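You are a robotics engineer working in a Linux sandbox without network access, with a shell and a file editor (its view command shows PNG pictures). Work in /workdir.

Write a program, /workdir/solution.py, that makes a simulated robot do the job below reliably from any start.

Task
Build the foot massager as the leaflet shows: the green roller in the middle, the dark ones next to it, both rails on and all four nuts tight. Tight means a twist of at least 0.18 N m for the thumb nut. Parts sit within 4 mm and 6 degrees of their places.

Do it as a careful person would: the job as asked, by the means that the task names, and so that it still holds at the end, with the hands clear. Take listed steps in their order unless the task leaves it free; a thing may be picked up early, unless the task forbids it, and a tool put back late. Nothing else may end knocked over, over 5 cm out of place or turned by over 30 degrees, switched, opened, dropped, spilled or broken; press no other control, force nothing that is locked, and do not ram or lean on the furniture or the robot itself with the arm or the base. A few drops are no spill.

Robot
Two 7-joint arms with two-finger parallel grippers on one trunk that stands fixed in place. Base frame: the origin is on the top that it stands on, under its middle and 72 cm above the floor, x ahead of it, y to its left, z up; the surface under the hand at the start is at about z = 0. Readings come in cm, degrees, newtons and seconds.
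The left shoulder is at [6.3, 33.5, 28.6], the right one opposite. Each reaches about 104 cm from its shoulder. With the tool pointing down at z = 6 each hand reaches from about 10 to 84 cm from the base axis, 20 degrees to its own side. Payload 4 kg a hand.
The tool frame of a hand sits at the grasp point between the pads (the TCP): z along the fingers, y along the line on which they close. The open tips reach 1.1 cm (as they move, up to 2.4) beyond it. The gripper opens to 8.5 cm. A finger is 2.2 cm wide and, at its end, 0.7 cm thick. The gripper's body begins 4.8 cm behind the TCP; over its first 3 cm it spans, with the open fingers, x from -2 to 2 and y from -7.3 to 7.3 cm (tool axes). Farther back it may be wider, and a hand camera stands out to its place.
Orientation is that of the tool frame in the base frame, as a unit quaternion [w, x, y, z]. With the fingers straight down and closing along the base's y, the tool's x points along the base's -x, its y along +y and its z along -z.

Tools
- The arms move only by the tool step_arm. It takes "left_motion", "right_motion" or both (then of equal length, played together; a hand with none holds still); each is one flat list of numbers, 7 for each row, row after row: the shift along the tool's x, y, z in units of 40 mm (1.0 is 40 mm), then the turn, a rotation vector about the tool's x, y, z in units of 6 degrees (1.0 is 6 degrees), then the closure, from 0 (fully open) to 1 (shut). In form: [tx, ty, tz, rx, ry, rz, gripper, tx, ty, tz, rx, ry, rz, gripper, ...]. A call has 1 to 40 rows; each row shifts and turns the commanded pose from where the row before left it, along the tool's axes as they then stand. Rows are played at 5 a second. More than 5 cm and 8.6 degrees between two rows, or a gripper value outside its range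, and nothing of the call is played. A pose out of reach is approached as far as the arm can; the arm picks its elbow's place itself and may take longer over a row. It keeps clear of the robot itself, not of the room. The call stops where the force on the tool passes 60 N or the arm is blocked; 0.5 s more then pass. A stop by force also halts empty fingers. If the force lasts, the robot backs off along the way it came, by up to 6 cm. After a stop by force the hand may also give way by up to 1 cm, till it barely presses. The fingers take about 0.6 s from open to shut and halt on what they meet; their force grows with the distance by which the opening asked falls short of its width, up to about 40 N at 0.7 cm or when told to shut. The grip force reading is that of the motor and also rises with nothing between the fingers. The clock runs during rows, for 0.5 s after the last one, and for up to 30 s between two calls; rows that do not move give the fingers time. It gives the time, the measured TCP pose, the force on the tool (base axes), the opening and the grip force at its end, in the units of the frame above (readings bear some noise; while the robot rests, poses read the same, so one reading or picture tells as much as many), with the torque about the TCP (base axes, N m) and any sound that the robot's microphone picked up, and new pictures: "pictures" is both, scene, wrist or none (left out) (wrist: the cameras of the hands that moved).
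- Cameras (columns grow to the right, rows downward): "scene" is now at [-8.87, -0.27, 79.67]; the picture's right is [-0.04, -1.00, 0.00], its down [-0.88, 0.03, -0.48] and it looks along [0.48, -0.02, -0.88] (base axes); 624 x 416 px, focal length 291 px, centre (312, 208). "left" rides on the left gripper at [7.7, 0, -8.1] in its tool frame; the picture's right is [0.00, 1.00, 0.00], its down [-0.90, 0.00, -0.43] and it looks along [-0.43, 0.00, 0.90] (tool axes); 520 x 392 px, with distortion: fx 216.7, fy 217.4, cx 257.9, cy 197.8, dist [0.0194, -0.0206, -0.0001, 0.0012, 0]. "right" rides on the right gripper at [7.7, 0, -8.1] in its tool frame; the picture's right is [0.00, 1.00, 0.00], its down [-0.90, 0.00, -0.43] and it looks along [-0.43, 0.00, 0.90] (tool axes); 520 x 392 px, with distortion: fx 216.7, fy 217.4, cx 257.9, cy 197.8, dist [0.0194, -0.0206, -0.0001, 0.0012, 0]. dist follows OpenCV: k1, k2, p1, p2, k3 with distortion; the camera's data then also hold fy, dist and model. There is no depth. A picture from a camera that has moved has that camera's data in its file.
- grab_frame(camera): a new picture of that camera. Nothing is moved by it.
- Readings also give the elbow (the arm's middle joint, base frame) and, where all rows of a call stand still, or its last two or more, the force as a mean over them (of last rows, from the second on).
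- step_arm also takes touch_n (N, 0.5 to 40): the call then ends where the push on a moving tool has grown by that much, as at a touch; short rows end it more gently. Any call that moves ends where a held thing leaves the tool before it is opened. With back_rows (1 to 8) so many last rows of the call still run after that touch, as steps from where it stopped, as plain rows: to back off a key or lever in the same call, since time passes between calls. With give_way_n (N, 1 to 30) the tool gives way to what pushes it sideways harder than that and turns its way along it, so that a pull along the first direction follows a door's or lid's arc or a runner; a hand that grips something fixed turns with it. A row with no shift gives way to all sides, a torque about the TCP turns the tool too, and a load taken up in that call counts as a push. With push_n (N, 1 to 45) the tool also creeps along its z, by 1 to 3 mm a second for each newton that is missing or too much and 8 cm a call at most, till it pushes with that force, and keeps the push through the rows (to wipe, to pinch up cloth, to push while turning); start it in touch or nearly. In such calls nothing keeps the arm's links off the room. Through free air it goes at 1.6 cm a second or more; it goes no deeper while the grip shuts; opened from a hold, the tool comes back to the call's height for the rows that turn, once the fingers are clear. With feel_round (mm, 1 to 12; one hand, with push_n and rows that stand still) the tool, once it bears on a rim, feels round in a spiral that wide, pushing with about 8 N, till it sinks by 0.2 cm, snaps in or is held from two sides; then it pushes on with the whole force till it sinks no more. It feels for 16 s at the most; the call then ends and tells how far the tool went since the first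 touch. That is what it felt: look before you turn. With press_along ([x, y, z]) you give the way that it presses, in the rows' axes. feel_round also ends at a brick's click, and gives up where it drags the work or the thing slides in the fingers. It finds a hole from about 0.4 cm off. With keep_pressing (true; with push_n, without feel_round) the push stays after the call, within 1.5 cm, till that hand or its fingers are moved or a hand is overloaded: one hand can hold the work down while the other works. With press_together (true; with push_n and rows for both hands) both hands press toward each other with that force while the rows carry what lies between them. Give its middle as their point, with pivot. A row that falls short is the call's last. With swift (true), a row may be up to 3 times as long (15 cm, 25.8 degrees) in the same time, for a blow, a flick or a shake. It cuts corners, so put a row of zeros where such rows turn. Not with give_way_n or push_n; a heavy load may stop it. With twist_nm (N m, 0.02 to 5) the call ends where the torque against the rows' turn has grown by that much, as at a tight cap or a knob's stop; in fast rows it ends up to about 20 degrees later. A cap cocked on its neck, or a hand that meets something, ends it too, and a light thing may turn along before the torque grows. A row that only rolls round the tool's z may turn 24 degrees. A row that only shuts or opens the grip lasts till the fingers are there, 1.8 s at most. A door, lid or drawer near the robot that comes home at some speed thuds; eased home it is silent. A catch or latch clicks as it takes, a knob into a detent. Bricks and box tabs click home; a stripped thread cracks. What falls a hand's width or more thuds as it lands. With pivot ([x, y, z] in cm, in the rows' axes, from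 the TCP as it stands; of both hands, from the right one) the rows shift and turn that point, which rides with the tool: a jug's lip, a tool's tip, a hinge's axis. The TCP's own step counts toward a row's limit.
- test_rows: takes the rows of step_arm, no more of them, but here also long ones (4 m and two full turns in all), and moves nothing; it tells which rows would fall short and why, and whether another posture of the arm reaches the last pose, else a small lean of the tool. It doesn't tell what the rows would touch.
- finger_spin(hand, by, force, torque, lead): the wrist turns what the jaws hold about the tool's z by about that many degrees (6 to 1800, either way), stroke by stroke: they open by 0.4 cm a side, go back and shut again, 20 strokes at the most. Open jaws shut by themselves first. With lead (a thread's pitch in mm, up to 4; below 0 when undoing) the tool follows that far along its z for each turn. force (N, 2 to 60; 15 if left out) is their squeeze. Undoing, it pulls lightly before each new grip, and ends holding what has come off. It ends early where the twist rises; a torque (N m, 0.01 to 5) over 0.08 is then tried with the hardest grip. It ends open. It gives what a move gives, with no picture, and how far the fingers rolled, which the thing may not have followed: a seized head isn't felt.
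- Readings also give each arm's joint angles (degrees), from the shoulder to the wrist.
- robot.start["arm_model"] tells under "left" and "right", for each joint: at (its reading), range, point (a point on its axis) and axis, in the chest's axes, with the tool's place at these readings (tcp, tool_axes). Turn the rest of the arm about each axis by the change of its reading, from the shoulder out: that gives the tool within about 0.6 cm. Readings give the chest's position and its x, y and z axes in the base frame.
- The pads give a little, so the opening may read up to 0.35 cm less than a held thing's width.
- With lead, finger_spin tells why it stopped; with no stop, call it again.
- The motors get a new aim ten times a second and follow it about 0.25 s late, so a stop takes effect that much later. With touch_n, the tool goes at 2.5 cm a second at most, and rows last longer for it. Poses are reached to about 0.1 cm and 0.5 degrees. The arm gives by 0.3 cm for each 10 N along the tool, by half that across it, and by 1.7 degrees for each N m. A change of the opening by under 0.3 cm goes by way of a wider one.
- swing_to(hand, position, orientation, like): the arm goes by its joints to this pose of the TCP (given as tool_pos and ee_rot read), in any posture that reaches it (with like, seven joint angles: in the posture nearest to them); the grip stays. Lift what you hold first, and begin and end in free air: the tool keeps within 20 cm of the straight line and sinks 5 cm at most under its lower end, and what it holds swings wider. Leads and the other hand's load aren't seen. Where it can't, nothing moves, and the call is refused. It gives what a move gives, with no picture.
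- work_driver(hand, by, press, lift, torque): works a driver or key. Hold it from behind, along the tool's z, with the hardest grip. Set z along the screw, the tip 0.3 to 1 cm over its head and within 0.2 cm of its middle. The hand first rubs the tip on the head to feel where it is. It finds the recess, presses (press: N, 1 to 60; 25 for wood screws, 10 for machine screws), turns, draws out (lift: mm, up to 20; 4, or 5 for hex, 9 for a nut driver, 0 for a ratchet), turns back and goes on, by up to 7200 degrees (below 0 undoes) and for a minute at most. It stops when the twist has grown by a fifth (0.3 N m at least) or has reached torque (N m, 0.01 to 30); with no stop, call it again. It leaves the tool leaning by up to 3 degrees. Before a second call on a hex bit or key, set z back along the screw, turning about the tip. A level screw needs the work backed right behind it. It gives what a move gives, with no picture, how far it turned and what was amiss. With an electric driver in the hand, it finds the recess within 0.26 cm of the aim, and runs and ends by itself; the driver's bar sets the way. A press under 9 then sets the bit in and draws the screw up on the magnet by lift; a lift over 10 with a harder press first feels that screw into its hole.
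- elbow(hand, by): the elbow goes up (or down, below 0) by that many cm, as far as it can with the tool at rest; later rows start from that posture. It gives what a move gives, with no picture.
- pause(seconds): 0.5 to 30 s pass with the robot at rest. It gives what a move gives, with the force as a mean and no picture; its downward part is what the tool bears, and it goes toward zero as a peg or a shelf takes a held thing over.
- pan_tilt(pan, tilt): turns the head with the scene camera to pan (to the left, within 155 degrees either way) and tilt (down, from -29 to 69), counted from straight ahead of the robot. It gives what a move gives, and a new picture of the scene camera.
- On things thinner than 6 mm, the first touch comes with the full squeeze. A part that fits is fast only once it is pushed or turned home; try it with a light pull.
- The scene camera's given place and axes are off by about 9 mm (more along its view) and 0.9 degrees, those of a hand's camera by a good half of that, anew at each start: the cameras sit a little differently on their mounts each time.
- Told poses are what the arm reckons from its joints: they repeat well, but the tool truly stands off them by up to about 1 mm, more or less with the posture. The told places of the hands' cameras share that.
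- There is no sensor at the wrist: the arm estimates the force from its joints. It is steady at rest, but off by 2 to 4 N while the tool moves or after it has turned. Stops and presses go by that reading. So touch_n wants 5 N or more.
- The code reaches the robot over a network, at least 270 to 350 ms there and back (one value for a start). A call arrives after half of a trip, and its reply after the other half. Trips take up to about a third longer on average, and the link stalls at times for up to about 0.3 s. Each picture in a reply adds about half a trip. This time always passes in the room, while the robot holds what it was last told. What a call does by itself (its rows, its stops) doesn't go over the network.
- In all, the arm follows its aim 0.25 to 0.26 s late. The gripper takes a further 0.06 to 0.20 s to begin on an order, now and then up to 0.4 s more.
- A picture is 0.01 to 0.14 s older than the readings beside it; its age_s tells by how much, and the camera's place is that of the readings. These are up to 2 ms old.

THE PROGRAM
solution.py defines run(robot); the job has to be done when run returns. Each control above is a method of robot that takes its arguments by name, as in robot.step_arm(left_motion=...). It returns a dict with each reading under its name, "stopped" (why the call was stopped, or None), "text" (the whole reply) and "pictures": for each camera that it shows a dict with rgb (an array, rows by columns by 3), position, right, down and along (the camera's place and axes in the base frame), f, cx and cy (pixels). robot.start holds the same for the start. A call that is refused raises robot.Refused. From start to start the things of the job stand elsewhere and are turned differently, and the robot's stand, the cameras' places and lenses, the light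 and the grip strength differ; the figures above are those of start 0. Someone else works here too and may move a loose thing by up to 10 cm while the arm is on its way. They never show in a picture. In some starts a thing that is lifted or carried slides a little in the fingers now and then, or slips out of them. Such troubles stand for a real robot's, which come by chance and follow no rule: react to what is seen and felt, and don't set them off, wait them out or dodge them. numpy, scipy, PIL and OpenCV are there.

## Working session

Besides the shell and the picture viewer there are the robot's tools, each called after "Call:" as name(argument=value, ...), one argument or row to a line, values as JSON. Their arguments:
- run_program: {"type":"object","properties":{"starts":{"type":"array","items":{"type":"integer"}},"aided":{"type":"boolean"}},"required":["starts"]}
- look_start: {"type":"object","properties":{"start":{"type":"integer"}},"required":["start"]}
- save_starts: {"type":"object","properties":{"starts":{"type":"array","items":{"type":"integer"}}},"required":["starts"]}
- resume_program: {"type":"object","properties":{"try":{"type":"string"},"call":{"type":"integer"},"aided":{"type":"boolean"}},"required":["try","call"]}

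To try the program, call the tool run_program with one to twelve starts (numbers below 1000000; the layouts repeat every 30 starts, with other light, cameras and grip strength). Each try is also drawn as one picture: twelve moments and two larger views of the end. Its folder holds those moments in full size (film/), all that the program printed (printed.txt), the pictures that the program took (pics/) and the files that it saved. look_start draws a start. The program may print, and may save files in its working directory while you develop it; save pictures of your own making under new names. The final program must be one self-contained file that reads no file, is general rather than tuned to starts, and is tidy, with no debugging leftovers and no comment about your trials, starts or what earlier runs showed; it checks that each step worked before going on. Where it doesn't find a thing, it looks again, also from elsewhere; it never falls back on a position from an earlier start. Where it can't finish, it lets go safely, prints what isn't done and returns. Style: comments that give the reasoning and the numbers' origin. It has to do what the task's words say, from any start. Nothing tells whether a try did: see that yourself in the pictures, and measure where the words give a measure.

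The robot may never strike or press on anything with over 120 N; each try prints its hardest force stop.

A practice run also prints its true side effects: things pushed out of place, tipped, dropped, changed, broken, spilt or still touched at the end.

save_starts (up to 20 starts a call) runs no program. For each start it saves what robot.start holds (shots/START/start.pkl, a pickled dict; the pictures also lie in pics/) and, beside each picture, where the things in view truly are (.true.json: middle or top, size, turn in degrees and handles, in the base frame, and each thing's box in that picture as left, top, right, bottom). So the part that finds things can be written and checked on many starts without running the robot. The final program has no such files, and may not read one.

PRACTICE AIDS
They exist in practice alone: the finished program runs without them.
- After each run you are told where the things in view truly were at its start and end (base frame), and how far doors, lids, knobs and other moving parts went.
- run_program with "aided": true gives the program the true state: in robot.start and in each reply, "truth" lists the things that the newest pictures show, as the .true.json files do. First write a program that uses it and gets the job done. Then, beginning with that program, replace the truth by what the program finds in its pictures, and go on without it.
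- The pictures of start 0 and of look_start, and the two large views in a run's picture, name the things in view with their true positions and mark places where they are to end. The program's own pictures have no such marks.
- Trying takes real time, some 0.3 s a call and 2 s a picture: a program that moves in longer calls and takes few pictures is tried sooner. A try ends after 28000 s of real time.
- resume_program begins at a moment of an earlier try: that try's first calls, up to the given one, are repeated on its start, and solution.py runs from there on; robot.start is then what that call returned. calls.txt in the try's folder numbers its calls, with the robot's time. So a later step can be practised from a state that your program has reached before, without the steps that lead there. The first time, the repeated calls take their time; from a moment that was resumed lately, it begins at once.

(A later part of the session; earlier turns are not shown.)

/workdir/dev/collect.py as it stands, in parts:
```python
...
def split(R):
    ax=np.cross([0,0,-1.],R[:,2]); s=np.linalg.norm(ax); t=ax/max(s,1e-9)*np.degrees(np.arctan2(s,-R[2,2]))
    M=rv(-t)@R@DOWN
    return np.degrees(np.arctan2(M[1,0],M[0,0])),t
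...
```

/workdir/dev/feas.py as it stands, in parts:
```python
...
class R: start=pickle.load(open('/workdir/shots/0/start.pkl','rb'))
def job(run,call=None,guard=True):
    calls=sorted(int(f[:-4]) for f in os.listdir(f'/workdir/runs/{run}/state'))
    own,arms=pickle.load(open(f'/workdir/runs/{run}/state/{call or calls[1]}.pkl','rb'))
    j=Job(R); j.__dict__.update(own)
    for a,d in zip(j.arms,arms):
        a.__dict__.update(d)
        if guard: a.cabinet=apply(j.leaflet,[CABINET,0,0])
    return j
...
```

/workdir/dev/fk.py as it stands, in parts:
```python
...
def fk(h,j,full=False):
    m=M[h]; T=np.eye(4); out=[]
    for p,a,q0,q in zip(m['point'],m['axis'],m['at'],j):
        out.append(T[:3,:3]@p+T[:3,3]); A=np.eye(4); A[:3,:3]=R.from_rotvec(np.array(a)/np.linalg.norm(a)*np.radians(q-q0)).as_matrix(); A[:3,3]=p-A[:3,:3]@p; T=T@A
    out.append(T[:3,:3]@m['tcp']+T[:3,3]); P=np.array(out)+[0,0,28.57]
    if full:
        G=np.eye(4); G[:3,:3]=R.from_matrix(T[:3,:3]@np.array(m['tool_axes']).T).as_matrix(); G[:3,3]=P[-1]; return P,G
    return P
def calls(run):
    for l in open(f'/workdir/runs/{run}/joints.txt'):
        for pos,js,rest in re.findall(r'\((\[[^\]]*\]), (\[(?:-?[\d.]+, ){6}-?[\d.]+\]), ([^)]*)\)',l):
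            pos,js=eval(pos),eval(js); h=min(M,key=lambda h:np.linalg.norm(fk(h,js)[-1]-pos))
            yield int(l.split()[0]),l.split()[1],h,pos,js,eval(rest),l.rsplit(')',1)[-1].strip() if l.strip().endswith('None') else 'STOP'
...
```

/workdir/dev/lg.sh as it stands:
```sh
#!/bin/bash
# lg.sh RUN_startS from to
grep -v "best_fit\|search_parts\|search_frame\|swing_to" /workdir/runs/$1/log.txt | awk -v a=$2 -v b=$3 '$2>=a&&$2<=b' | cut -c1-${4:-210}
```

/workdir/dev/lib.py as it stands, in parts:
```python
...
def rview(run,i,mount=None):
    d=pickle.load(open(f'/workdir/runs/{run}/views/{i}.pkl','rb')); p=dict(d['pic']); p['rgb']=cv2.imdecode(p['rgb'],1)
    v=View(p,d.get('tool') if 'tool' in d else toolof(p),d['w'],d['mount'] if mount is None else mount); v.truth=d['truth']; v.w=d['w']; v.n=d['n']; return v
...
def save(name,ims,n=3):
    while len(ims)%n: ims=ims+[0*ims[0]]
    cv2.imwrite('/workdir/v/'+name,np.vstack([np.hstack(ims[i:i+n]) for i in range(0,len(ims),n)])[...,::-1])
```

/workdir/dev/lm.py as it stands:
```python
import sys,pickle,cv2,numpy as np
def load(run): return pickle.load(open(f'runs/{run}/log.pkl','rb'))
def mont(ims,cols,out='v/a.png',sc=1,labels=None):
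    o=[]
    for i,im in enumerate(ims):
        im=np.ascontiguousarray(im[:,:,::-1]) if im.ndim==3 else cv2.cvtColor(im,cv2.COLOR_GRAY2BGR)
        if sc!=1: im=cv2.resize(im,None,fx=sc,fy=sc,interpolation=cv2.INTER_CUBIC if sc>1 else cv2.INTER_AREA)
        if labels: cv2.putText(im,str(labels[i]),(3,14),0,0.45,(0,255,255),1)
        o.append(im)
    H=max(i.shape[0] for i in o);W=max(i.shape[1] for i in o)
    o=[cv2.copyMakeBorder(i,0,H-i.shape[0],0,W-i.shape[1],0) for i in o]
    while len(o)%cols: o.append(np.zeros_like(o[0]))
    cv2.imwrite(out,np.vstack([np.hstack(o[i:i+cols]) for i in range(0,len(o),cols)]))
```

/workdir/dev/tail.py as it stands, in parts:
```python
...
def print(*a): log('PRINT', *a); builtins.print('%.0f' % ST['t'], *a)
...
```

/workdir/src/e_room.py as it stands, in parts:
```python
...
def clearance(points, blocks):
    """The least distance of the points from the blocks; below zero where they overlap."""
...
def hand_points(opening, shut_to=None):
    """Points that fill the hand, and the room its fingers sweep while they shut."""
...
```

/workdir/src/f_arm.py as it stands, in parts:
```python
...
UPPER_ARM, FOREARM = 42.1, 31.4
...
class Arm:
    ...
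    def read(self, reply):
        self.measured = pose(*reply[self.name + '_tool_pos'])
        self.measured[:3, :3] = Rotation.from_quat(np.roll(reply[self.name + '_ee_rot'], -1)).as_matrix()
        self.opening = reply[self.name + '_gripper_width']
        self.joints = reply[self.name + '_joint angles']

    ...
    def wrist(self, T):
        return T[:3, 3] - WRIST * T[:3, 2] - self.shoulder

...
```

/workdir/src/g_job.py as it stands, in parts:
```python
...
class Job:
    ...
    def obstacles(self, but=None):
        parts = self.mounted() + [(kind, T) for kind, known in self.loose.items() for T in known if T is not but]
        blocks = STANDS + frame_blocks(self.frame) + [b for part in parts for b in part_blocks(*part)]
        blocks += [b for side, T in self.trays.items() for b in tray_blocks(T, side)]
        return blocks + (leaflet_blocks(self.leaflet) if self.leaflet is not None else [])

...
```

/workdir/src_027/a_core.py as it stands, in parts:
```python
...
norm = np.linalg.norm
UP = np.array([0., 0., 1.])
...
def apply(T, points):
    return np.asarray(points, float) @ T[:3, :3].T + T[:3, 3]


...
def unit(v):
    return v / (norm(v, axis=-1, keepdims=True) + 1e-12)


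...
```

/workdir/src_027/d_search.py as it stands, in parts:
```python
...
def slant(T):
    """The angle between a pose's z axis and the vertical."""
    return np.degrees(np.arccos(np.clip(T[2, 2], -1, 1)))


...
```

```bash
cd /workdir && python dev/fk.py 028_start197 286 312; python dev/fk.py 028_start197 340 362;  dev/lg.sh 028_start197 1240 1470 230 | grep "plan\|PRINT\|fit_loose\|feel\|FELL\|free_spot" | cut -c1-190 | head -40
```

```text
286 step_ r tcp [ 42.  -29.1  30. ] wrist [ 42.2 -29.   60.9] elbow [ 12.4 -33.2  70.2] [3.5, 8.8, -3.1, 98.3, 0.6, 73.3, -6.6] (3.65, [0.8, -0.8, 0.7]) None
287 step_ l tcp [42.8 13.7 15.5] wrist [41.8 -9.4 36. ] elbow [15.9 -0.8 51.6] [74.8, 56.1, 47.9, 82.9, 2.2, 81.4, -121.3] (6.53, [2.5, 0.2, 1.2]) None
288 step_ l tcp [34.8 18.1  7.3] wrist [33.9 -5.  27.9] elbow [12.  -2.5 50.3] [81.6, 58.3, 45.3, 102.8, -1.8, 64.2, -127.6] (4.03, [2.1, 0.9, 1.5]) None
289 step_ l tcp [34.8 23.7  9.4] wrist [34.  23.8 40.3] elbow [20.2 29.4 68. ] [16.4, 20.4, -2.0, 131.5, 2.5, 26.6, -19.1] (4.03, [0.6, 0.1, 0.5]) None
290 step_ l tcp [34.8 16.9  7.4] wrist [33.1 -6.2 27.9] elbow [10.  -3.5 49.1] [84.9, 60.2, 48.8, 101.8, -4.8, 65.1, -124.1] (4.03, [0.5, 0.0, 0.5]) None
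291 step_ l tcp [35.  18.3  6.2] wrist [33.  -4.1 27.5] elbow [10.6 -3.2 49.5] [84.0, 59.5, 48.4, 105.6, -5.5, 59.5, -123.1] (4.03, [-1.1, -6.6, 14.9]) None
292 step_ l tcp [35.  18.3  6.1] wrist [32.9 -3.9 27.6] elbow [10.5 -3.1 49.7] [84.0, 59.2, 48.4, 106.0, -5.5, 58.9, -123.0] (4.03, [0.8, 1.0, -0.4]) STOP
293 step_ l tcp [35.  18.2  6.1] wrist [32.9 -3.9 27.6] elbow [10.6 -3.1 49.6] [84.0, 59.3, 48.4, 105.9, -5.5, 59.0, -123.0] (5.04, [-0.1, 1.2, -0.2]) None
294 step_ l tcp [34.7 14.6  9.6] wrist [32.6 -7.6 31. ] elbow [ 9.  -2.4 51.2] [86.3, 56.8, 49.6, 99.9, -4.5, 67.9, -124.0] (5.04, [2.5, -0.5, -0.4]) None
295 step_ l tcp [34.4 43.8 28.1] wrist [34.5 43.8 59. ] elbow [ 4.7 45.  68.9] [78.6, -17.4, 83.9, 111.6, 18.3, 71.5, -20.9] (5.04, [0.0, -0.4, -0.6]) None
296 swing l tcp [42.  46.5 27.9] wrist [42.  46.4 58.9] elbow [14.3 36.2 69.7] [-17.3, 12.1, 4.1, 98.0, -0.7, 69.9, 1.8] (5.04, [-0.1, -1.5, -0.2]) None
297 step_ l tcp [41.9 28.8 30.1] wrist [42.  28.8 61. ] elbow [12.3 33.6 70.2] [-0.3, 8.7, -7.9, 98.3, 1.2, 73.3, -7.9] (5.04, [-0.5, -1.5, -2.2]) None
297 step_ r tcp [ 42.  -29.1  30. ] wrist [ 42.2 -29.   60.9] elbow [ 12.4 -33.2  70.2] [3.5, 8.8, -3.1, 98.4, 0.6, 73.3, -6.6] (3.65, [-0.8, 0.1, 0.3]) None
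298 step_ l tcp [35.4 31.4 15.5] wrist [35.2 31.6 46.4] elbow [14.3 34.2 69.8] [-4.4, 11.6, -8.1, 126.6, 2.2, 41.4, 9.6] (6.53, [0.5, -1.0, -1.5]) None
299 step_ l tcp [35.2 23.1 10. ] wrist [34.9 23.2 41. ] elbow [20.6 30.6 68. ] [11.4, 20.7, -8.9, 128.9, 6.2, 30.2, -10.2] (4.03, [-0.1, -1.8, -0.6]) None
300 step_ l tcp [34.8 16.7  7.2] wrist [32.9 -7.  27. ] elbow [11.3 -3.1 49.5] [82.8, 59.6, 44.0, 100.5, -0.6, 66.2, -128.9] (4.03, [1.7, 1.6, -3.0]) None
301 step_ l tcp [35.  18.   6.3] wrist [32.8 -4.5 27.3] elbow [11.7 -2.4 50.6] [82.0, 57.9, 44.0, 105.0, -1.0, 59.8, -127.9] (4.03, [-3.5, -8.6, 13.3]) None
302 step_ l tcp [35.  18.2  6.1] wrist [32.8 -3.9 27.6] elbow [11.8 -2.1 51. ] [81.8, 57.2, 44.0, 106.0, -1.2, 58.4, -127.6] (4.03, [0.4, 1.9, 1.4]) STOP
303 step_ l tcp [35.  18.2  6.1] wrist [32.7 -4.  27.5] elbow [11.7 -2.2 50.9] [81.9, 57.4, 44.0, 105.8, -1.2, 58.6, -127.7] (5.04, [0.3, 1.9, 1.5]) None
304 step_ l tcp [34.7 14.6  9.6] wrist [32.5 -7.6 31.1] elbow [10.3 -1.4 52.5] [84.1, 54.8, 45.0, 99.9, -0.5, 67.6, -128.3] (5.04, [-1.4, 1.4, 1.0]) None
305 step_ l tcp [41.9 28.8 30. ] wrist [41.8 28.9 61. ] elbow [11.7 30.6 70.2] [28.2, 8.1, 25.3, 99.7, -3.6, 72.7, -2.2] (5.04, [-1.3, -1.0, -1.1]) None
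305 step_ r tcp [ 42. -29.  30.] wrist [ 42.2 -29.   60.9] elbow [ 12.4 -33.2  70.2] [3.5, 8.8, -3.1, 98.3, 0.6, 73.3, -6.6] (3.65, [2.1, 0.8, -1.3]) None
306 step_ l tcp [39.1 47.8 29.9] wrist [39.  47.8 60.9] elbow [12.8 33.  70.1] [5.5, 8.8, 35.1, 99.8, -5.4, 72.9, 30.7] (5.04, [-1.4, -1.3, 0.5]) None
307 step_ r tcp [41.1 17.6 15.4] wrist [40.9 17.6 46.3] elbow [28.6 -9.8 55.4] [46.8, 50.6, -19.9, 59.0, 16.4, 72.9, -4.7] (6.53, [2.1, -1.6, 1.1]) None
308 step_ r tcp [35.2 23.2  9.9] wrist [35.  23.4 40.8] elbow [26.4 -4.7 52.1] [55.1, 56.3, -18.6, 57.3, 16.9, 68.9, -11.9] (4.03, [3.0, 0.3, -1.2]) None
309 step_ r tcp [35.3 16.8  7.2] wrist [35.9 -6.7 27.3] elbow [ 39.9 -25.3  52.3] [13.9, 56.2, -40.8, 115.2, 35.6, -14.6, 23.4] (4.03, [-0.8, -0.5, -2.6]) None
310 step_ r tcp [35.1 18.6  6.1] wrist [33.5 -3.8 27.5] elbow [ 36.5 -19.8  54.4] [24.6, 52.6, -32.2, 114.8, 25.3, -18.1, 21.6] (4.03, [2.2, -5.4, 5.5]) None
311 step_ r tcp [34.9 18.7  6.2] wrist [33.2 -3.7 27.4] elbow [ 36.2 -19.4  54.5] [25.3, 52.4, -31.7, 115.2, 24.8, -19.0, 21.8] (4.03, [-1.4, 0.5, 3.8]) STOP
312 step_ r tcp [34.9 18.7  6.3] wrist [33.2 -3.9 27.4] elbow [ 36.3 -19.6  54.4] [25.0, 52.5, -31.8, 115.4, 24.9, -19.6, 21.8] (5.04, [0.5, 3.3, 3.5]) None
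340 step_ l tcp [35.5 23.5  3.2] wrist [35.3 24.2 34.1] elbow [27.7 28.4 64.3] [13.4, 31.9, -4.2, 132.6, 4.8, 14.9, -13.4] (2.33, [-0.8, 1.0, 1.3]) None
341 step_ l tcp [35.5 23.4  5.6] wrist [35.2 24.3 36.5] elbow [25.2 29.5 65.9] [12.0, 27.7, -5.7, 131.7, 3.6, 19.8, -12.8] (2.11, [-0.3, -0.3, -3.6]) None
342 step_ l tcp [35.5 23.4  8.7] wrist [35.3 24.1 39.6] elbow [21.9 30.2 67.4] [11.8, 22.7, -6.2, 129.8, 3.0, 26.8, -12.7] (1.85, [0.4, -1.6, -0.4]) None
343 step_ l tcp [35.3 23.3  5.7] wrist [40.6 14.2 34.9] elbow [29.9 25.1 62.3] [19.5, 36.9, -12.5, 115.8, 23.2, 48.3, 11.7] (1.85, [1.7, -0.9, 0.6]) None
344 step_ l tcp [35.3 23.2  4.5] wrist [40.6 14.1 33.6] elbow [30.8 24.6 61.5] [20.0, 38.6, -11.9, 116.1, 23.9, 46.3, 10.8] (1.85, [0.8, -0.5, 0.1]) STOP
345 step_ l tcp [35.3 23.2  4.5] wrist [40.6 14.1 33.6] elbow [30.8 24.6 61.5] [20.0, 38.6, -11.9, 116.1, 23.9, 46.3, 10.8] (3.48, [1.5, 0.6, -0.2]) None
346 step_ l tcp [36.  22.1  8.2] wrist [41.3 12.9 37.3] elbow [28.7 25.5 63.2] [19.7, 34.8, -13.8, 112.6, 21.2, 53.5, 13.0] (3.48, [0.2, 0.9, -2.3]) None
347 step_ l tcp [41.9 28.9 30. ] wrist [42.  28.9 60.9] elbow [12.2 33.1 70.2] [3.8, 8.5, -2.9, 98.7, 0.5, 72.9, -7.2] (3.48, [-0.6, 0.2, 0.0]) None
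347 step_ r tcp [ 41.9 -29.1  30. ] wrist [ 41.9 -29.2  60.9] elbow [ 14.1 -41.4  69. ] [-41.6, 16.8, -61.1, 97.4, 15.1, 74.9, -22.5] (5.04, [1.8, 0.3, 2.8]) None
348 step_ l tcp [39.4 47.  30. ] wrist [39.5 46.9 60.9] elbow [11.8 35.2 70.2] [-15.7, 8.3, 8.2, 98.9, -1.1, 72.8, 24.0] (3.48, [-1.7, -0.2, -2.2]) None
349 step_ r tcp [43.2 16.7 15.4] wrist [43.1 17.1 46.4] elbow [ 36.1 -13.3  50.4] [34.5, 59.5, -53.1, 55.5, 44.6, 82.7, -16.2] (6.53, [0.5, -1.4, 1.4]) None
350 step_ r tcp [37.3 22.4  9.9] wrist [37.1 22.9 40.8] elbow [34.2 -7.8 47. ] [42.9, 64.7, -51.6, 54.7, 46.9, 78.6, -23.8] (4.03, [0.9, 0.8, 2.0]) None
351 step_ r tcp [38.5 19.2  9.4] wrist [43.4  7.4 37.6] elbow [ 43.3 -23.1  45.3] [16.3, 67.4, -69.2, 80.8, 51.8, 52.7, 13.0] (4.03, [1.3, 1.1, -0.9]) None
352 step_ r tcp [38.6 17.   8. ] wrist [43.8 -3.  31. ] elbow [ 45.9 -32.4  42. ] [2.3, 72.2, -69.8, 97.7, 58.6, 28.1, 12.8] (4.03, [0.1, 1.6, -1.0]) None
353 step_ r tcp [38.1 18.6  6.1] wrist [43.4 -1.4 29.2] elbow [ 46.  -30.3  41.2] [5.2, 73.3, -67.2, 96.4, 59.9, 25.9, 11.6] (4.03, [-0.2, 0.6, -0.9]) None
354 step_ r tcp [37.5 21.2  3.1] wrist [42.5  1.2 26.2] elbow [ 46.1 -27.   39.7] [9.8, 75.4, -63.6, 94.0, 63.2, 22.4, 8.0] (4.03, [1.0, -0.8, -1.4]) None
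355 step_ r tcp [37.5 21.2  3.1] wrist [42.7  1.2 26.1] elbow [ 46.2 -27.1  39.4] [9.6, 75.9, -64.1, 93.7, 62.8, 22.9, 8.7] (2.4, [0.4, -1.5, -0.3]) None
356 step_ r tcp [37.5 21.2  5.6] wrist [42.7  1.2 28.7] elbow [ 45.9 -27.6  40.8] [9.0, 73.9, -66.3, 93.8, 60.7, 25.2, 9.1] (0.0, [0.8, -2.0, -1.3]) None
357 step_ r tcp [37.5 21.2  5.6] wrist [42.7  1.2 28.7] elbow [ 45.9 -27.6  40.8] [9.0, 73.9, -66.3, 93.8, 60.7, 25.2, 9.1] (3.0, [0.6, -1.8, -2.5]) None
358 step_ r tcp [38.4 17.9  9.4] wrist [43.6 -2.1 32.4] elbow [ 45.6 -31.7  42.8] [3.3, 71.1, -70.7, 96.7, 57.3, 29.1, 12.0] (3.0, [-1.4, -1.9, -1.5]) None
359 step_ r tcp [ 34.5 -43.8  27.9] wrist [ 34.6 -43.9  58.9] elbow [  4.8 -48.6  67.6] [-90.2, 22.7, -90.9, 108.5, 23.7, 73.5, -28.0] (3.0, [3.2, -0.1, 1.0]) None
360 swing r tcp [ 42.  -46.5  28. ] wrist [ 42.  -46.6  58.9] elbow [ 14.3 -36.3  69.7] [-18.2, 12.2, 3.3, 97.8, -0.8, 70.1, 1.4] (3.0, [1.9, -0.7, 1.7]) None
361 step_ l tcp [41.8 28.8 30. ] wrist [41.8 28.6 60.9] elbow [12.1 33.1 70.2] [4.1, 8.4, -3.1, 98.8, 0.8, 72.8, -7.5] (3.48, [-0.8, -0.3, -2.9]) None
361 step_ r tcp [ 41.8 -29.1  30. ] wrist [ 41.7 -29.1  61. ] elbow [ 12.  -33.7  70.2] [-1.3, 8.4, -8.6, 98.8, 1.5, 72.8, -7.8] (3.0, [1.0, -3.2, 3.9]) None
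362 step_ l tcp [37.5 30.7 15.5] wrist [37.5 30.8 46.4] elbow [16.2 33.5 69.4] [0.4, 14.1, -4.0, 122.9, 1.1, 43.1, 9.9] (6.55, [-1.0, -0.6, -0.6]) None
 332 1243.8   feel [ right] -> 4.31 <35.16 21.79 3.19 f86.9 l48> at <34.96 18.71 6.19 f87.4 l47>
 332 1243.8  PRINT Trying again: the fingers met something on their way to the nut.
 335 1251.4   plan [ nut [[1 1]] [left right]] -> 4.3 left <35.32 23.36 3.47 f-15.0 l0> grip[0.  0.  2.1 0.  0.  0. ] w4.0 gap0.95 
 337 1266.7   fit_loose [nut [v136 v137]] -> <35.51 23.42 1.03 h-97.2 s72.5> TRUE [35.2, 23.4, 1.2] y-4.0 t90
 337 1266.7   plan [ nut [[1 1]] [left]] -> 17.9 left <35.50 23.46 3.13 f-7.2 l1> grip[ 2.   0.   0.7 -0.  72.   0. ] w4.0 gap0.58 
 339 1276.8   feel [ left] -> 0.00 <35.50 23.46 3.13 f-7.2 l1> at <35.42 23.46 3.20 f-7.3 l1>
 342 1285.6    free_spot [ left] -> <35.00 23.89 1.71 h-60.0 s52.0> 
 344 1291.3    feel [ left 0.40] -> 0.94 <35.34 23.28 3.53 f-61.0 l20> at <35.28 23.24 4.47 f-61.0 l20>
 347 1297.7   plan [ nut [[1 1]] [left right]] -> 4.3 right <37.40 22.27 3.39 f60.0 l1> grip[0.  0.  2.1 0.  0.  0. ] w4.0 gap0.78 
 350 1315.2   fit_loose [nut [v140 v141]] -> <37.20 22.23 1.14 h8.1 s53.7> TRUE [37.2, 22.2, 1.1] y137.0 t52
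 350 1315.2   plan [ nut [[1 1]] [right]] -> 9.7 right <37.53 21.73 3.46 f96.8 l24> grip[ 1.6  0.   1.8  0.  30.  -0. ] w4.0 gap0.51 
 351 1337.4   fit_loose [nut [v140 v141 v142]] -> <37.20 22.24 1.16 h7.9 s53.7> TRUE [37.2, 22.2, 1.1] y137.0 t52
 351 1337.4   plan [ nut [[1 1]] [right]] -> 9.7 right <37.56 21.18 3.13 f95.6 l42> grip[ 0.9  0.   2.1 -0.  12.   0. ] w4.0 gap0.30 
 352 1348.1   fit_loose [nut [v140 v141 v142 v143]] -> <37.19 22.24 1.19 h7.8 s53.8> TRUE [37.2, 22.2, 1.1] y137.0 t52
 352 1348.1   plan [ nut [[1 1]] [right]] -> 9.5 right <37.55 21.18 3.16 f95.5 l42> grip[ 0.9  0.   2.1 -0.  12.   0. ] w4.0 gap0.33 
 354 1359.8   feel [ right] -> 0.00 <37.55 21.18 3.16 f95.5 l42> at <37.46 21.17 3.09 f95.2 l42>
 356 1362.8  PRINT Trying again: the nut slipped out of the fingers.
 361 1378.8   plan [ nut [[1 1]] [left right]] -> 4.3 left <37.32 22.39 3.49 f-15.0 l0> grip[0.  0.  2.1 0.  0.  0. ] w4.0 gap0.53 
 363 1391.9   fit_loose [nut [v146 v147]] -> <37.06 22.30 1.17 h3.7 s54.0> TRUE [37.0, 22.3, 1.1] y131.0 t52
 363 1391.9   plan [ nut [[1 1]] [left]] -> 9.6 left <37.20 21.95 3.58 f-86.8 l18> grip[ -1.7   0.    1.7   0.  -36.    0. ] w4.0 gap0.75 
 364 1411.5   fit_loose [nut [v146 v147 v148]] -> <37.06 22.30 1.19 h3.8 s54.1> TRUE [37.0, 22.3, 1.1] y131.0 t52
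 364 1411.5   plan [ nut [[1 1]] [left]] -> 9.6 left <37.20 21.95 3.59 f-86.7 l18> grip[ -1.7   0.    1.7   0.  -36.    0. ] w4.0 gap0.76 
 366 1426.3   feel [ left] -> 0.00 <37.20 21.95 3.59 f-86.7 l18> at <37.18 21.91 3.55 f-87.0 l18>
 372 1440.2    feel [ left 0.25] -> 0.80 <34.47 -4.30 7.53 f0.4 l36> at <34.47 -4.35 8.33 f0.6 l36>
 376 1446.9   feel [ left 0.25] -> 0.95 <34.48 -8.80 8.45 f0.3 l36> at <34.45 -8.80 9.40 f0.0 l36>
 377 1453.7   CALL step_arm {'push_n': 8, 'feel_round': 3, 'press_along': [-0.5877867710522132, -0.001902222560039527, 0.8090136545975879], 'pictures': 'none'} stopped in row 2 (left hand): 
 382 1463.9  PRINT The foot massager is built.
```

```bash
cd /workdir && python - <<'E'
exec(open('dev/lib.py').read())
ims=[rview('028_start197',i).rgb.clip(0,255).astype(np.uint8) for i in (110,111,112,113,122,123)]
save('lean197.png',ims,3)
E
ls v | tail -3; sed -n 1,60p src/c_view.py | grep -n "finger_boxes" ; grep -n -A14 "^def finger_boxes" src/*.py; grep -n -A4 "^def tip" src/*.py
```

```text
m15.png
o0
o1
24:            pad, back, link = (corners(box) for box in finger_boxes(width))
src/a_core.py:71:def finger_boxes(width):
src/a_core.py-72-    """Pad, its thicker back and the links of the finger on the tool's +y side."""
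src/a_core.py-73-    h, t = width / 2, tip(width)
src/a_core.py-74-    return [(-1.1, 1.1, h, h + .75, t - 3.9, t),
src/a_core.py-75-            (-.8, .8, h, h + 1.35, t - 4.3, t - .7),
src/a_core.py-76-            (-2, 2, h, h + 3.3, t - 7, t - 4.2)]
src/a_core.py-77-
src/a_core.py:66:def tip(width):
src/a_core.py-67-    """How far the finger tips reach beyond the TCP: they swing on links 5.75 long."""
src/a_core.py-68-    return np.sqrt(5.75 ** 2 - (3.7 - (OPEN - width) / 2) ** 2) - 3.3
src/a_core.py-69-
src/a_core.py-70-
```

```bash
cd /workdir && ls -t v | head -3; tail -5 dev/lib.py; grep -n "TRUE" runs/028_start197/log.txt | tail -3 | cut -c1-200; python - <<'E'
exec(open('dev/lib.py').read())
v=rview('028_start197',113)
for t in v.truth: print(t['name'],t['centre'],t.get('yaw'),t.get('tilt'))
E
```

```text
lean197.png
a.png
b.png
            q=M@[*p,1]; cv2.circle(im,(int(round(q[0])),int(round(q[1]))),1,col[0] if col else (0,255,255),-1)
    return im
def save(name,ims,n=3):
    while len(ims)%n: ims=ims+[0*ims[0]]
    cv2.imwrite('/workdir/v/'+name,np.vstack([np.hstack(ims[i:i+n]) for i in range(0,len(ims),n)])[...,::-1])
555: 370 1436.1    fit_frame [ [v149] [0.25 0.25 0.06 0.15 0.15 0.60]] -> [<28.77 -0.41 -0.01 h-89.7 s0.0> 0.80] TRUE [28.7, -0.4, 3.5] y-90.0 t0
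559: 374 1443.2   see_load [ left v150] -> None in tool [  0.41   0.     2.44   0.26 -35.98   0.12] TRUE [36.3, -8.8, 8.8] y-157.0 t2
560: 374 1443.2   fit_frame [ [v150] [0.25 0.25 0.06 0.15 0.15 0.60]] -> [<28.81 -0.43 0.01 h-89.8 s0.0> 0.85] TRUE [28.7, -0.4, 3.5] y-90.0 t0
massager frame [28.7, -0.4, 3.5] -90.0 0
ribbed roller [28.7, 5.2, 4.0] -90.0 0
toothed roller [28.7, 10.8, 4.0] 90.0 100
ribbed roller [28.8, -6.0, 4.0] -90.0 0
cover rail [36.2, -0.4, 5.3] -90.0 0
toothed roller [28.8, -11.6, 4.0] -90.0 0
jade roller [28.8, -0.4, 4.0] -90.0 0
cover rail [21.3, -0.5, 5.3] 90.0 0
thumb nut [35.2, 23.4, 1.2] -4.0 90
thumb nut [36.1, 8.0, 7.2] -122.0 0
thumb nut [21.3, 7.9, 7.2] -157.0 0
thumb nut [21.4, -8.9, 7.2] -68.0 0
green roller tray [36.6, 37.8, 1.6] -107.0 0
odds and ends drawer [62.7, -13.8, 30.4] None None
spare batteries drawer [62.7, -13.8, 37.0] None None
foot massager leaflet [56.9, -0.1, 13.3] -93.0 0
```

View /workdir/v/lean197.png

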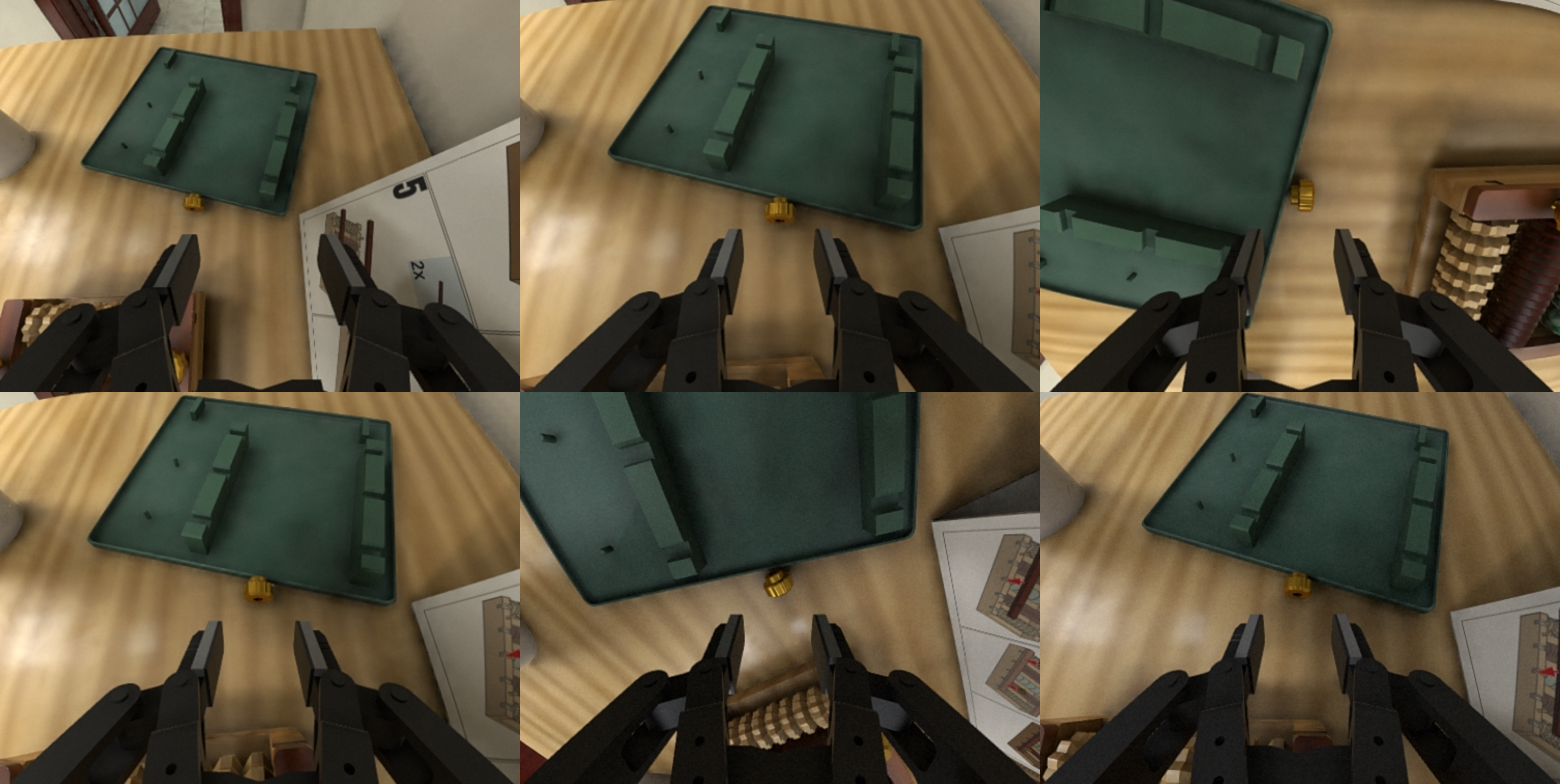

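```bash
cd /workdir && python - <<'E'
exec(open('dev/feas.py').read().split("if __name__")[0])
import fk
last=None
for i in range(0,152):
    d=pickle.load(open(f'runs/028_start197/views/{i}.pkl','rb'))
    for t in d['truth'] or []:
        if t['name'] in('green roller tray','foot massager leaflet','massager frame'):
            key=(t['name'],tuple(t['centre']),t['yaw'])
            last=last or {}
            if last.get(t['name'])!=key: print(i,d['n'],key); last[t['name']]=key
print(os.listdir('runs/028_start197/state'))
j=job('028_start197',285)
for n,name,h,pos,js,rest,st in fk.calls('028_start197'):
    if n in (202,203,204,291,292,311):
        P,G=fk.fk(h,js,True); G[:3,3]=pos
        pts=hand_points(4.03); c=np.array([clearance(apply(G,p[None]),j.obstacles()) for p in pts]); k=c.argmin()
        print(n,c.min().round(2),pts[k],apply(G,pts[k]),'z',G[:3,2],'x',G[:3,0])
E
python dev/fk.py 028_start197 199 211; grep -n "swing\|CALL" runs/028_start197/log.txt | awk '$2>=199 && $2<=211' | cut -c1-330
```

```text
0 1 ('massager frame', (28.5, 0.0, 3.5), -90.0)
2 2 ('foot massager leaflet', (55.9, 0.0, 13.3), -90.0)
2 2 ('green roller tray', (31.0, 31.5, 1.6), -90.0)
81 204 ('massager frame', (28.7, -0.4, 3.5), -90.0)
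86 212 ('green roller tray', (36.6, 37.7, 1.6), -107.0)
86 212 ('foot massager leaflet', (56.9, -0.1, 13.3), -93.0)
98 237 ('green roller tray', (36.7, 37.7, 1.6), -107.0)
101 248 ('green roller tray', (36.6, 37.8, 1.6), -107.0)
140 349 ('green roller tray', (34.4, 37.6, 1.6), -97.0)
['334.pkl', '206.pkl', '66.pkl', '269.pkl', '11.pkl', '24.pkl', '304.pkl', '38.pkl', '313.pkl', '85.pkl', '285.pkl', '168.pkl', '156.pkl', '294.pkl', '53.pkl', '102.pkl', '154.pkl', '379.pkl', '1.pkl', '100.pkl', '252.pkl', '321.pkl', '196.pkl', '358.pkl']
202 -2.64 [ -4.    -4.5  -24.25] [ 1.97 -1.31 17.44] z [ 0.6   0.59 -0.54] x [0.4  0.37 0.84]
203 -2.48 [ -4.    -4.5  -24.25] [ 2.01 -1.52 17.53] z [ 0.59  0.59 -0.55] x [0.4  0.38 0.84]
204 1.36 [10.3  3.  -7. ] [25.97 29.75  4.34] z [ 0.01 -0.57 -0.82] x [-0.01  0.82 -0.57]
291 1.27 [-4.    2.25 -7.  ] [36.56 10.27  8.1 ] z [ 0.06  0.72 -0.69] x [0.05 0.69 0.72]
292 1.29 [-4.    2.25 -7.  ] [36.58 10.3   8.1 ] z [ 0.07  0.72 -0.69] x [0.05 0.69 0.72]
311 1.71 [-4.    2.25 -7.  ] [36.53 10.76  8.14] z [ 0.05  0.72 -0.69] x [0.05 0.69 0.73]
199 step_ l tcp [39.9 46.2 29.9] wrist [40.1 46.2 60.8] elbow [12.6 34.  70.1] [-3.2, 8.8, 21.3, 98.9, -3.2, 73.2, 25.2] (3.0, [1.5, -4.6, -1.2]) None
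200 step_ r tcp [34.1 16.  15.6] wrist [35.1 22.5 45.8] elbow [27.6 -7.  53.6] [51.3, 53.9, -27.6, 55.5, 24.2, 87.5, 15.5] (6.48, [-0.9, -0.2, 0.3]) None
201 step_ r tcp [25.9 17.2  9.7] wrist [27.  23.8 39.9] elbow [25.1 -4.7 53.2] [57.1, 54.6, -27.3, 66.2, 23.6, 76.9, 5.7] (4.08, [-0.6, -0.8, 0.0]) None
202 step_ r tcp [21.2 11.1  7.5] wrist [ 2.6 -7.  24.4] elbow [-1.5 -1.1 55. ] [104.2, 51.0, 9.4, 141.3, -44.6, -59.3, -17.2] (4.32, [8.0, 8.5, 22.2]) None
203 step_ r tcp [21.1 11.1  7.5] wrist [ 2.9 -7.2 24.5] elbow [-1.  -1.1 55.1] [103.4, 50.8, 8.9, 141.7, -43.5, -59.7, -16.9] (4.37, [15.5, 13.7, 33.7]) None
204 step_ r tcp [23.2 17.2  4.5] wrist [22.8 35.  29.8] elbow [25.6  3.9 33.7] [63.3, 83.8, -65.9, 34.5, -115.8, -116.8, 175.7] (4.08, [0.4, 0.4, 2.1]) None
205 step_ r tcp [23.2 17.3  4.5] wrist [22.8 35.  29.8] elbow [25.6  3.9 33.7] [63.3, 83.8, -65.9, 34.5, -115.8, -116.7, 175.6] (5.09, [-0.3, -0.7, 2.0]) None
206 step_ r tcp [23.1 17.5  5. ] wrist [22.7 35.2 30.3] elbow [25.2  4.1 33.8] [63.9, 83.6, -65.8, 33.2, -115.7, -117.4, 176.3] (5.09, [0.2, 1.1, 0.6]) None
207 step_ r tcp [23.1 17.4  7.2] wrist [22.6 34.8 32.8] elbow [25.4  3.6 35.9] [63.3, 80.7, -64.0, 35.2, -118.7, -117.4, 175.3] (5.09, [0.3, 1.6, 1.6]) None
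208 swing r tcp [ 42.  -46.5  28. ] wrist [ 42.  -46.5  59. ] elbow [ 14.2 -36.4  69.7] [-19.1, 12.1, 2.0, 97.9, -0.5, 70.0, 1.1] (5.09, [-0.7, -2.3, 1.7]) None
209 step_ l tcp [41.9 28.7 30. ] wrist [41.8 28.7 60.9] elbow [11.9 32.  70.2] [15.3, 8.0, 10.0, 99.3, -1.4, 72.7, -5.0] (3.0, [1.8, -3.5, -1.6]) None
209 step_ r tcp [ 41.8 -29.1  30. ] wrist [ 41.9 -29.   61. ] elbow [ 12.2 -33.8  70.2] [-2.3, 8.7, -9.8, 98.5, 1.6, 73.0, -7.5] (5.09, [-2.7, -1.2, 2.4]) None
210 step_ l tcp [36.5 14.2 29.9] wrist [36.4 14.1 60.9] elbow [11.  30.1 70.3] [35.1, 7.8, 4.0, 99.6, -0.4, 72.5, -31.0] (3.0, [1.3, -5.0, 0.0]) None
210 step_ r tcp [ 36.6 -14.4  30. ] wrist [ 36.6 -14.4  61. ] elbow [ 12.2 -31.9  70.2] [15.0, 8.9, -18.8, 98.7, 3.0, 73.0, -34.1] (5.09, [-0.6, -3.1, 4.4]) None
211 step_ r tcp [ 41.8 -29.2  30. ] wrist [ 41.9 -29.2  60.9] elbow [ 12.2 -33.8  70.2] [-1.9, 8.7, -9.1, 98.6, 1.4, 72.9, -7.7] (5.09, [-1.3, -1.7, 0.4]) None
256: 204  682.8   CALL step_arm {'pictures': 'wrist'} None {'right hand out of reach, approached as far as the arm can': 'row 13 (row 13: joint 6, 7 at its end (1 is at the shoulder); short by 0.4 cm and 3.0 degrees)'} [23.18, 17.25, 4.5] [63.3, 83.8, -65.9, 34.5, -115.8, -116.8, 175.7] 4.08
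260: 206  685.5   CALL step_arm {'pictures': 'none'} None {'right hand out of reach, approached as far as the arm can': 'row 1 (row 1: joint 6, 7 at its end (1 is at the shoulder); short by 0.9 cm and 0.0 degrees)'} [23.14, 17.52, 5.01] [63.9, 83.6, -65.8, 33.2, -115.7, -117.4, 176.3] 5.09
263: 207  686.5   CALL step_arm {'pictures': 'none'} None {'right hand out of reach, approached as far as the arm can': 'row 1 (row 1: joint 6, 7 at its end (1 is at the shoulder); short by 2.3 cm and 0.0 degrees)'} [23.13, 17.36, 7.23] [63.3, 80.7, -64.0, 35.2, -118.7, -117.4, 175.3] 5.09
264: 208  698.1   CALL swing_to {'hand': 'right', 'position': [42.00831958986452, -46.49676544637541, 28.0], 'orientation': [6.030208312509489e-17, 0.9848077530122081, -0.17364817766693036, -1.0632884247878858e-17], 'like': [-20.0, 10.0, 0.0, 103.0, 0.0, 67.0, 0.0]} None {} [42.0, -46.51, 28.02] [-19.1, 12.1, 2.0, 97.9, -0.5, 70
```

```bash
cd /workdir && cat > dev/bend.py <<'E'
exec(open('/workdir/dev/feas.py').read().split("if __name__")[0])
import fk
A={h:Arm(h,R.start) for h in('left','right')}
def model(arm,T):
    w=arm.wrist(T); along,reach=unit(w),norm(w)
    drop=np.arccos(np.clip((reach**2+FOREARM**2-UPPER_ARM**2)/(2*reach*FOREARM),-1,1))
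    down=unit(along*along[2]-UP); f=np.cos(drop)*along+np.sin(drop)*down; n=np.cos(drop)*down-np.sin(drop)*along; l=np.cross(f,n)
    z=T[:3,2]; return np.degrees(np.arccos(z@f)),np.degrees(np.arctan2(z@l,z@n)),np.degrees(np.arcsin(z@n))
if __name__=='__main__':
  for pat in sys.argv[1:]:
    rows=[]
    for d in sorted(glob.glob(f'/workdir/runs/{pat}*')):
        run=d.split('/')[-1]; prev={}
        for n,name,h,pos,js,rest,st in fk.calls(run):
            P,G=fk.fk(h,js,True); q6,q5,b=model(A[h],G); lean=180-slant(G)
            rows.append((q6,q5,b,lean,*js))
            if (js[5]<0)!=(prev.get(h,1)<0) and js[5]<0: print(' FLIP',run,n,name,h,pos,'lean %.0f model q6 %.0f q5 %.0f b %.0f'%(lean,q6,q5,b),js)
            prev[h]=js[5]
    r=np.array(rows); print(pat,len(r),'b<10:',(r[:,2]<10).sum(),'b<5',(r[:,2]<5).sum(),'|q5|>45,60,75,90',[(abs(r[:,1])>x).sum() for x in(45,60,75,90)],'true q6<10',(r[:,9]<10).sum(),'|q3|>45 & q2>30',((abs(r[:,6])>45)&(r[:,5]>30)).sum())
E
python dev/bend.py 022 027 023 025 028; python - <<'E'
import glob,pickle,re,numpy as np
for d in sorted(glob.glob('/workdir/runs/0[12]*')):
    first={}; moved={}
    fs=sorted(glob.glob(d+'/views/*.pkl'),key=lambda f:int(re.findall(r'(\d+)\.pkl',f)[0]))
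    for f in fs:
        try: v=pickle.load(open(f,'rb'))
        except Exception: continue
        for t in v.get('truth') or []:
            if t['name'].endswith('tray') or 'leaflet' in t['name'] or 'frame' in t['name']:
                c=np.array(t['centre']); first.setdefault(t['name'],c); m=np.linalg.norm(c-first[t['name']])
                if m>1 and t['name'] not in moved: moved[t['name']]=(v['n'],round(float(m),1))
    if moved: print(d.split('/')[-1],moved)
E
```

```text
022 3245 b<10: 1 b<5 0 |q5|>45,60,75,90 [np.int64(0), np.int64(0), np.int64(0), np.int64(0)] true q6<10 0 |q3|>45 & q2>30 163
 FLIP 027_start183 289 step_arm right [18.01, 22.53, 7.67] lean 51 model q6 44 q5 -167 b -42 [56.2, 52.4, -36.5, 127.9, -29.8, -54.7, 36.8]
027 3433 b<10: 16 b<5 10 |q5|>45,60,75,90 [np.int64(30), np.int64(23), np.int64(10), np.int64(6)] true q6<10 5 |q3|>45 & q2>30 148
 FLIP 023_start123 301 step_arm left [25.44, -5.59, 12.19] lean 34 model q6 18 q5 -129 b -11 [51.6, 22.9, -1.2, 137.4, 52.1, -18.3, -26.2]
 FLIP 023_start123 340 step_arm left [26.0, -4.87, 11.71] lean 41 model q6 34 q5 -116 b -14 [12.2, 34.6, -37.6, 137.8, 38.9, -17.6, -5.0]
 FLIP 023_start123 342 step_arm left [22.82, -6.26, 10.91] lean 33 model q6 18 q5 133 b -12 [101.3, 26.7, 33.3, 139.0, 9.0, -12.9, -6.2]
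 FLIP 023_start123 369 step_arm left [26.13, -4.59, 11.38] lean 45 model q6 40 q5 -115 b -16 [10.1, 37.5, -35.3, 138.6, 47.6, -22.7, -9.7]
 FLIP 023_start69 217 step_arm left [33.05, 15.18, 3.75] lean 15 model q6 12 q5 101 b -2 [67.3, 33.5, 31.7, 141.6, 68.7, -6.6, -12.1]
 FLIP 023_start69 384 step_arm left [31.71, -1.7, 8.25] lean 60 model q6 65 q5 -115 b -23 [-11.3, 62.0, -38.8, 139.0, 49.4, -34.7, -56.1]
023 3030 b<10: 30 b<5 12 |q5|>45,60,75,90 [np.int64(53), np.int64(31), np.int64(17), np.int64(9)] true q6<10 32 |q3|>45 & q2>30 172
 FLIP 025_start129 199 step_arm right [13.13, 10.96, 8.22] lean 34 model q6 23 q5 -168 b -23 [102.1, 32.1, 24.8, 139.4, 19.4, -24.8, -30.0]
 FLIP 025_start147 357 step_arm right [20.27, -9.05, 9.39] lean 26 model q6 32 q5 53 b 19 [0.9, 29.4, -39.2, 137.7, 158.9, -21.1, -129.7]
025 2201 b<10: 23 b<5 10 |q5|>45,60,75,90 [np.int64(49), np.int64(28), np.int64(16), np.int64(5)] true q6<10 9 |q3|>45 & q2>30 147
 FLIP 028_start139 256 step_arm left [39.24, 11.85, 9.08] lean 22 model q6 58 q5 18 b 53 [20.6, 45.1, -38.3, 100.2, -137.8, -69.3, 25.8]
 FLIP 028_start181 252 step_arm right [21.01, 22.42, 7.29] lean 51 model q6 42 q5 142 b -32 [36.9, 53.2, -34.7, 122.9, 13.0, -30.7, 51.8]
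 FLIP 028_start197 202 step_arm right [21.25, 11.12, 7.53] lean 57 model q6 64 q5 -131 b -36 [104.2, 51.0, 9.4, 141.3, -44.6, -59.3, -17.2]
 FLIP 028_start197 309 step_arm right [35.31, 16.78, 7.16] lean 49 model q6 40 q5 116 b -16 [13.9, 56.2, -40.8, 115.2, 35.6, -14.6, 23.4]
 FLIP 028_start197 330 step_arm right [35.25, 16.63, 7.13] lean 50 model q6 41 q5 119 b -19 [16.7, 54.4, -36.2, 116.5, 40.0, -18.9, 17.0]
028 2007 b<10: 61 b<5 46 |q5|>45,60,75,90 [np.int64(140), np.int64(97), np.int64(59), np.int64(32)] true q6<10 53 |q3|>45 & q2>30 136
023_start123 {'massager frame': (399, 1.7)}
025_start147 {'massager frame': (389, 1.4)}
028_start197 {'green roller tray': (212, 8.4), 'foot massager leaflet': (212, 1.0)}
```

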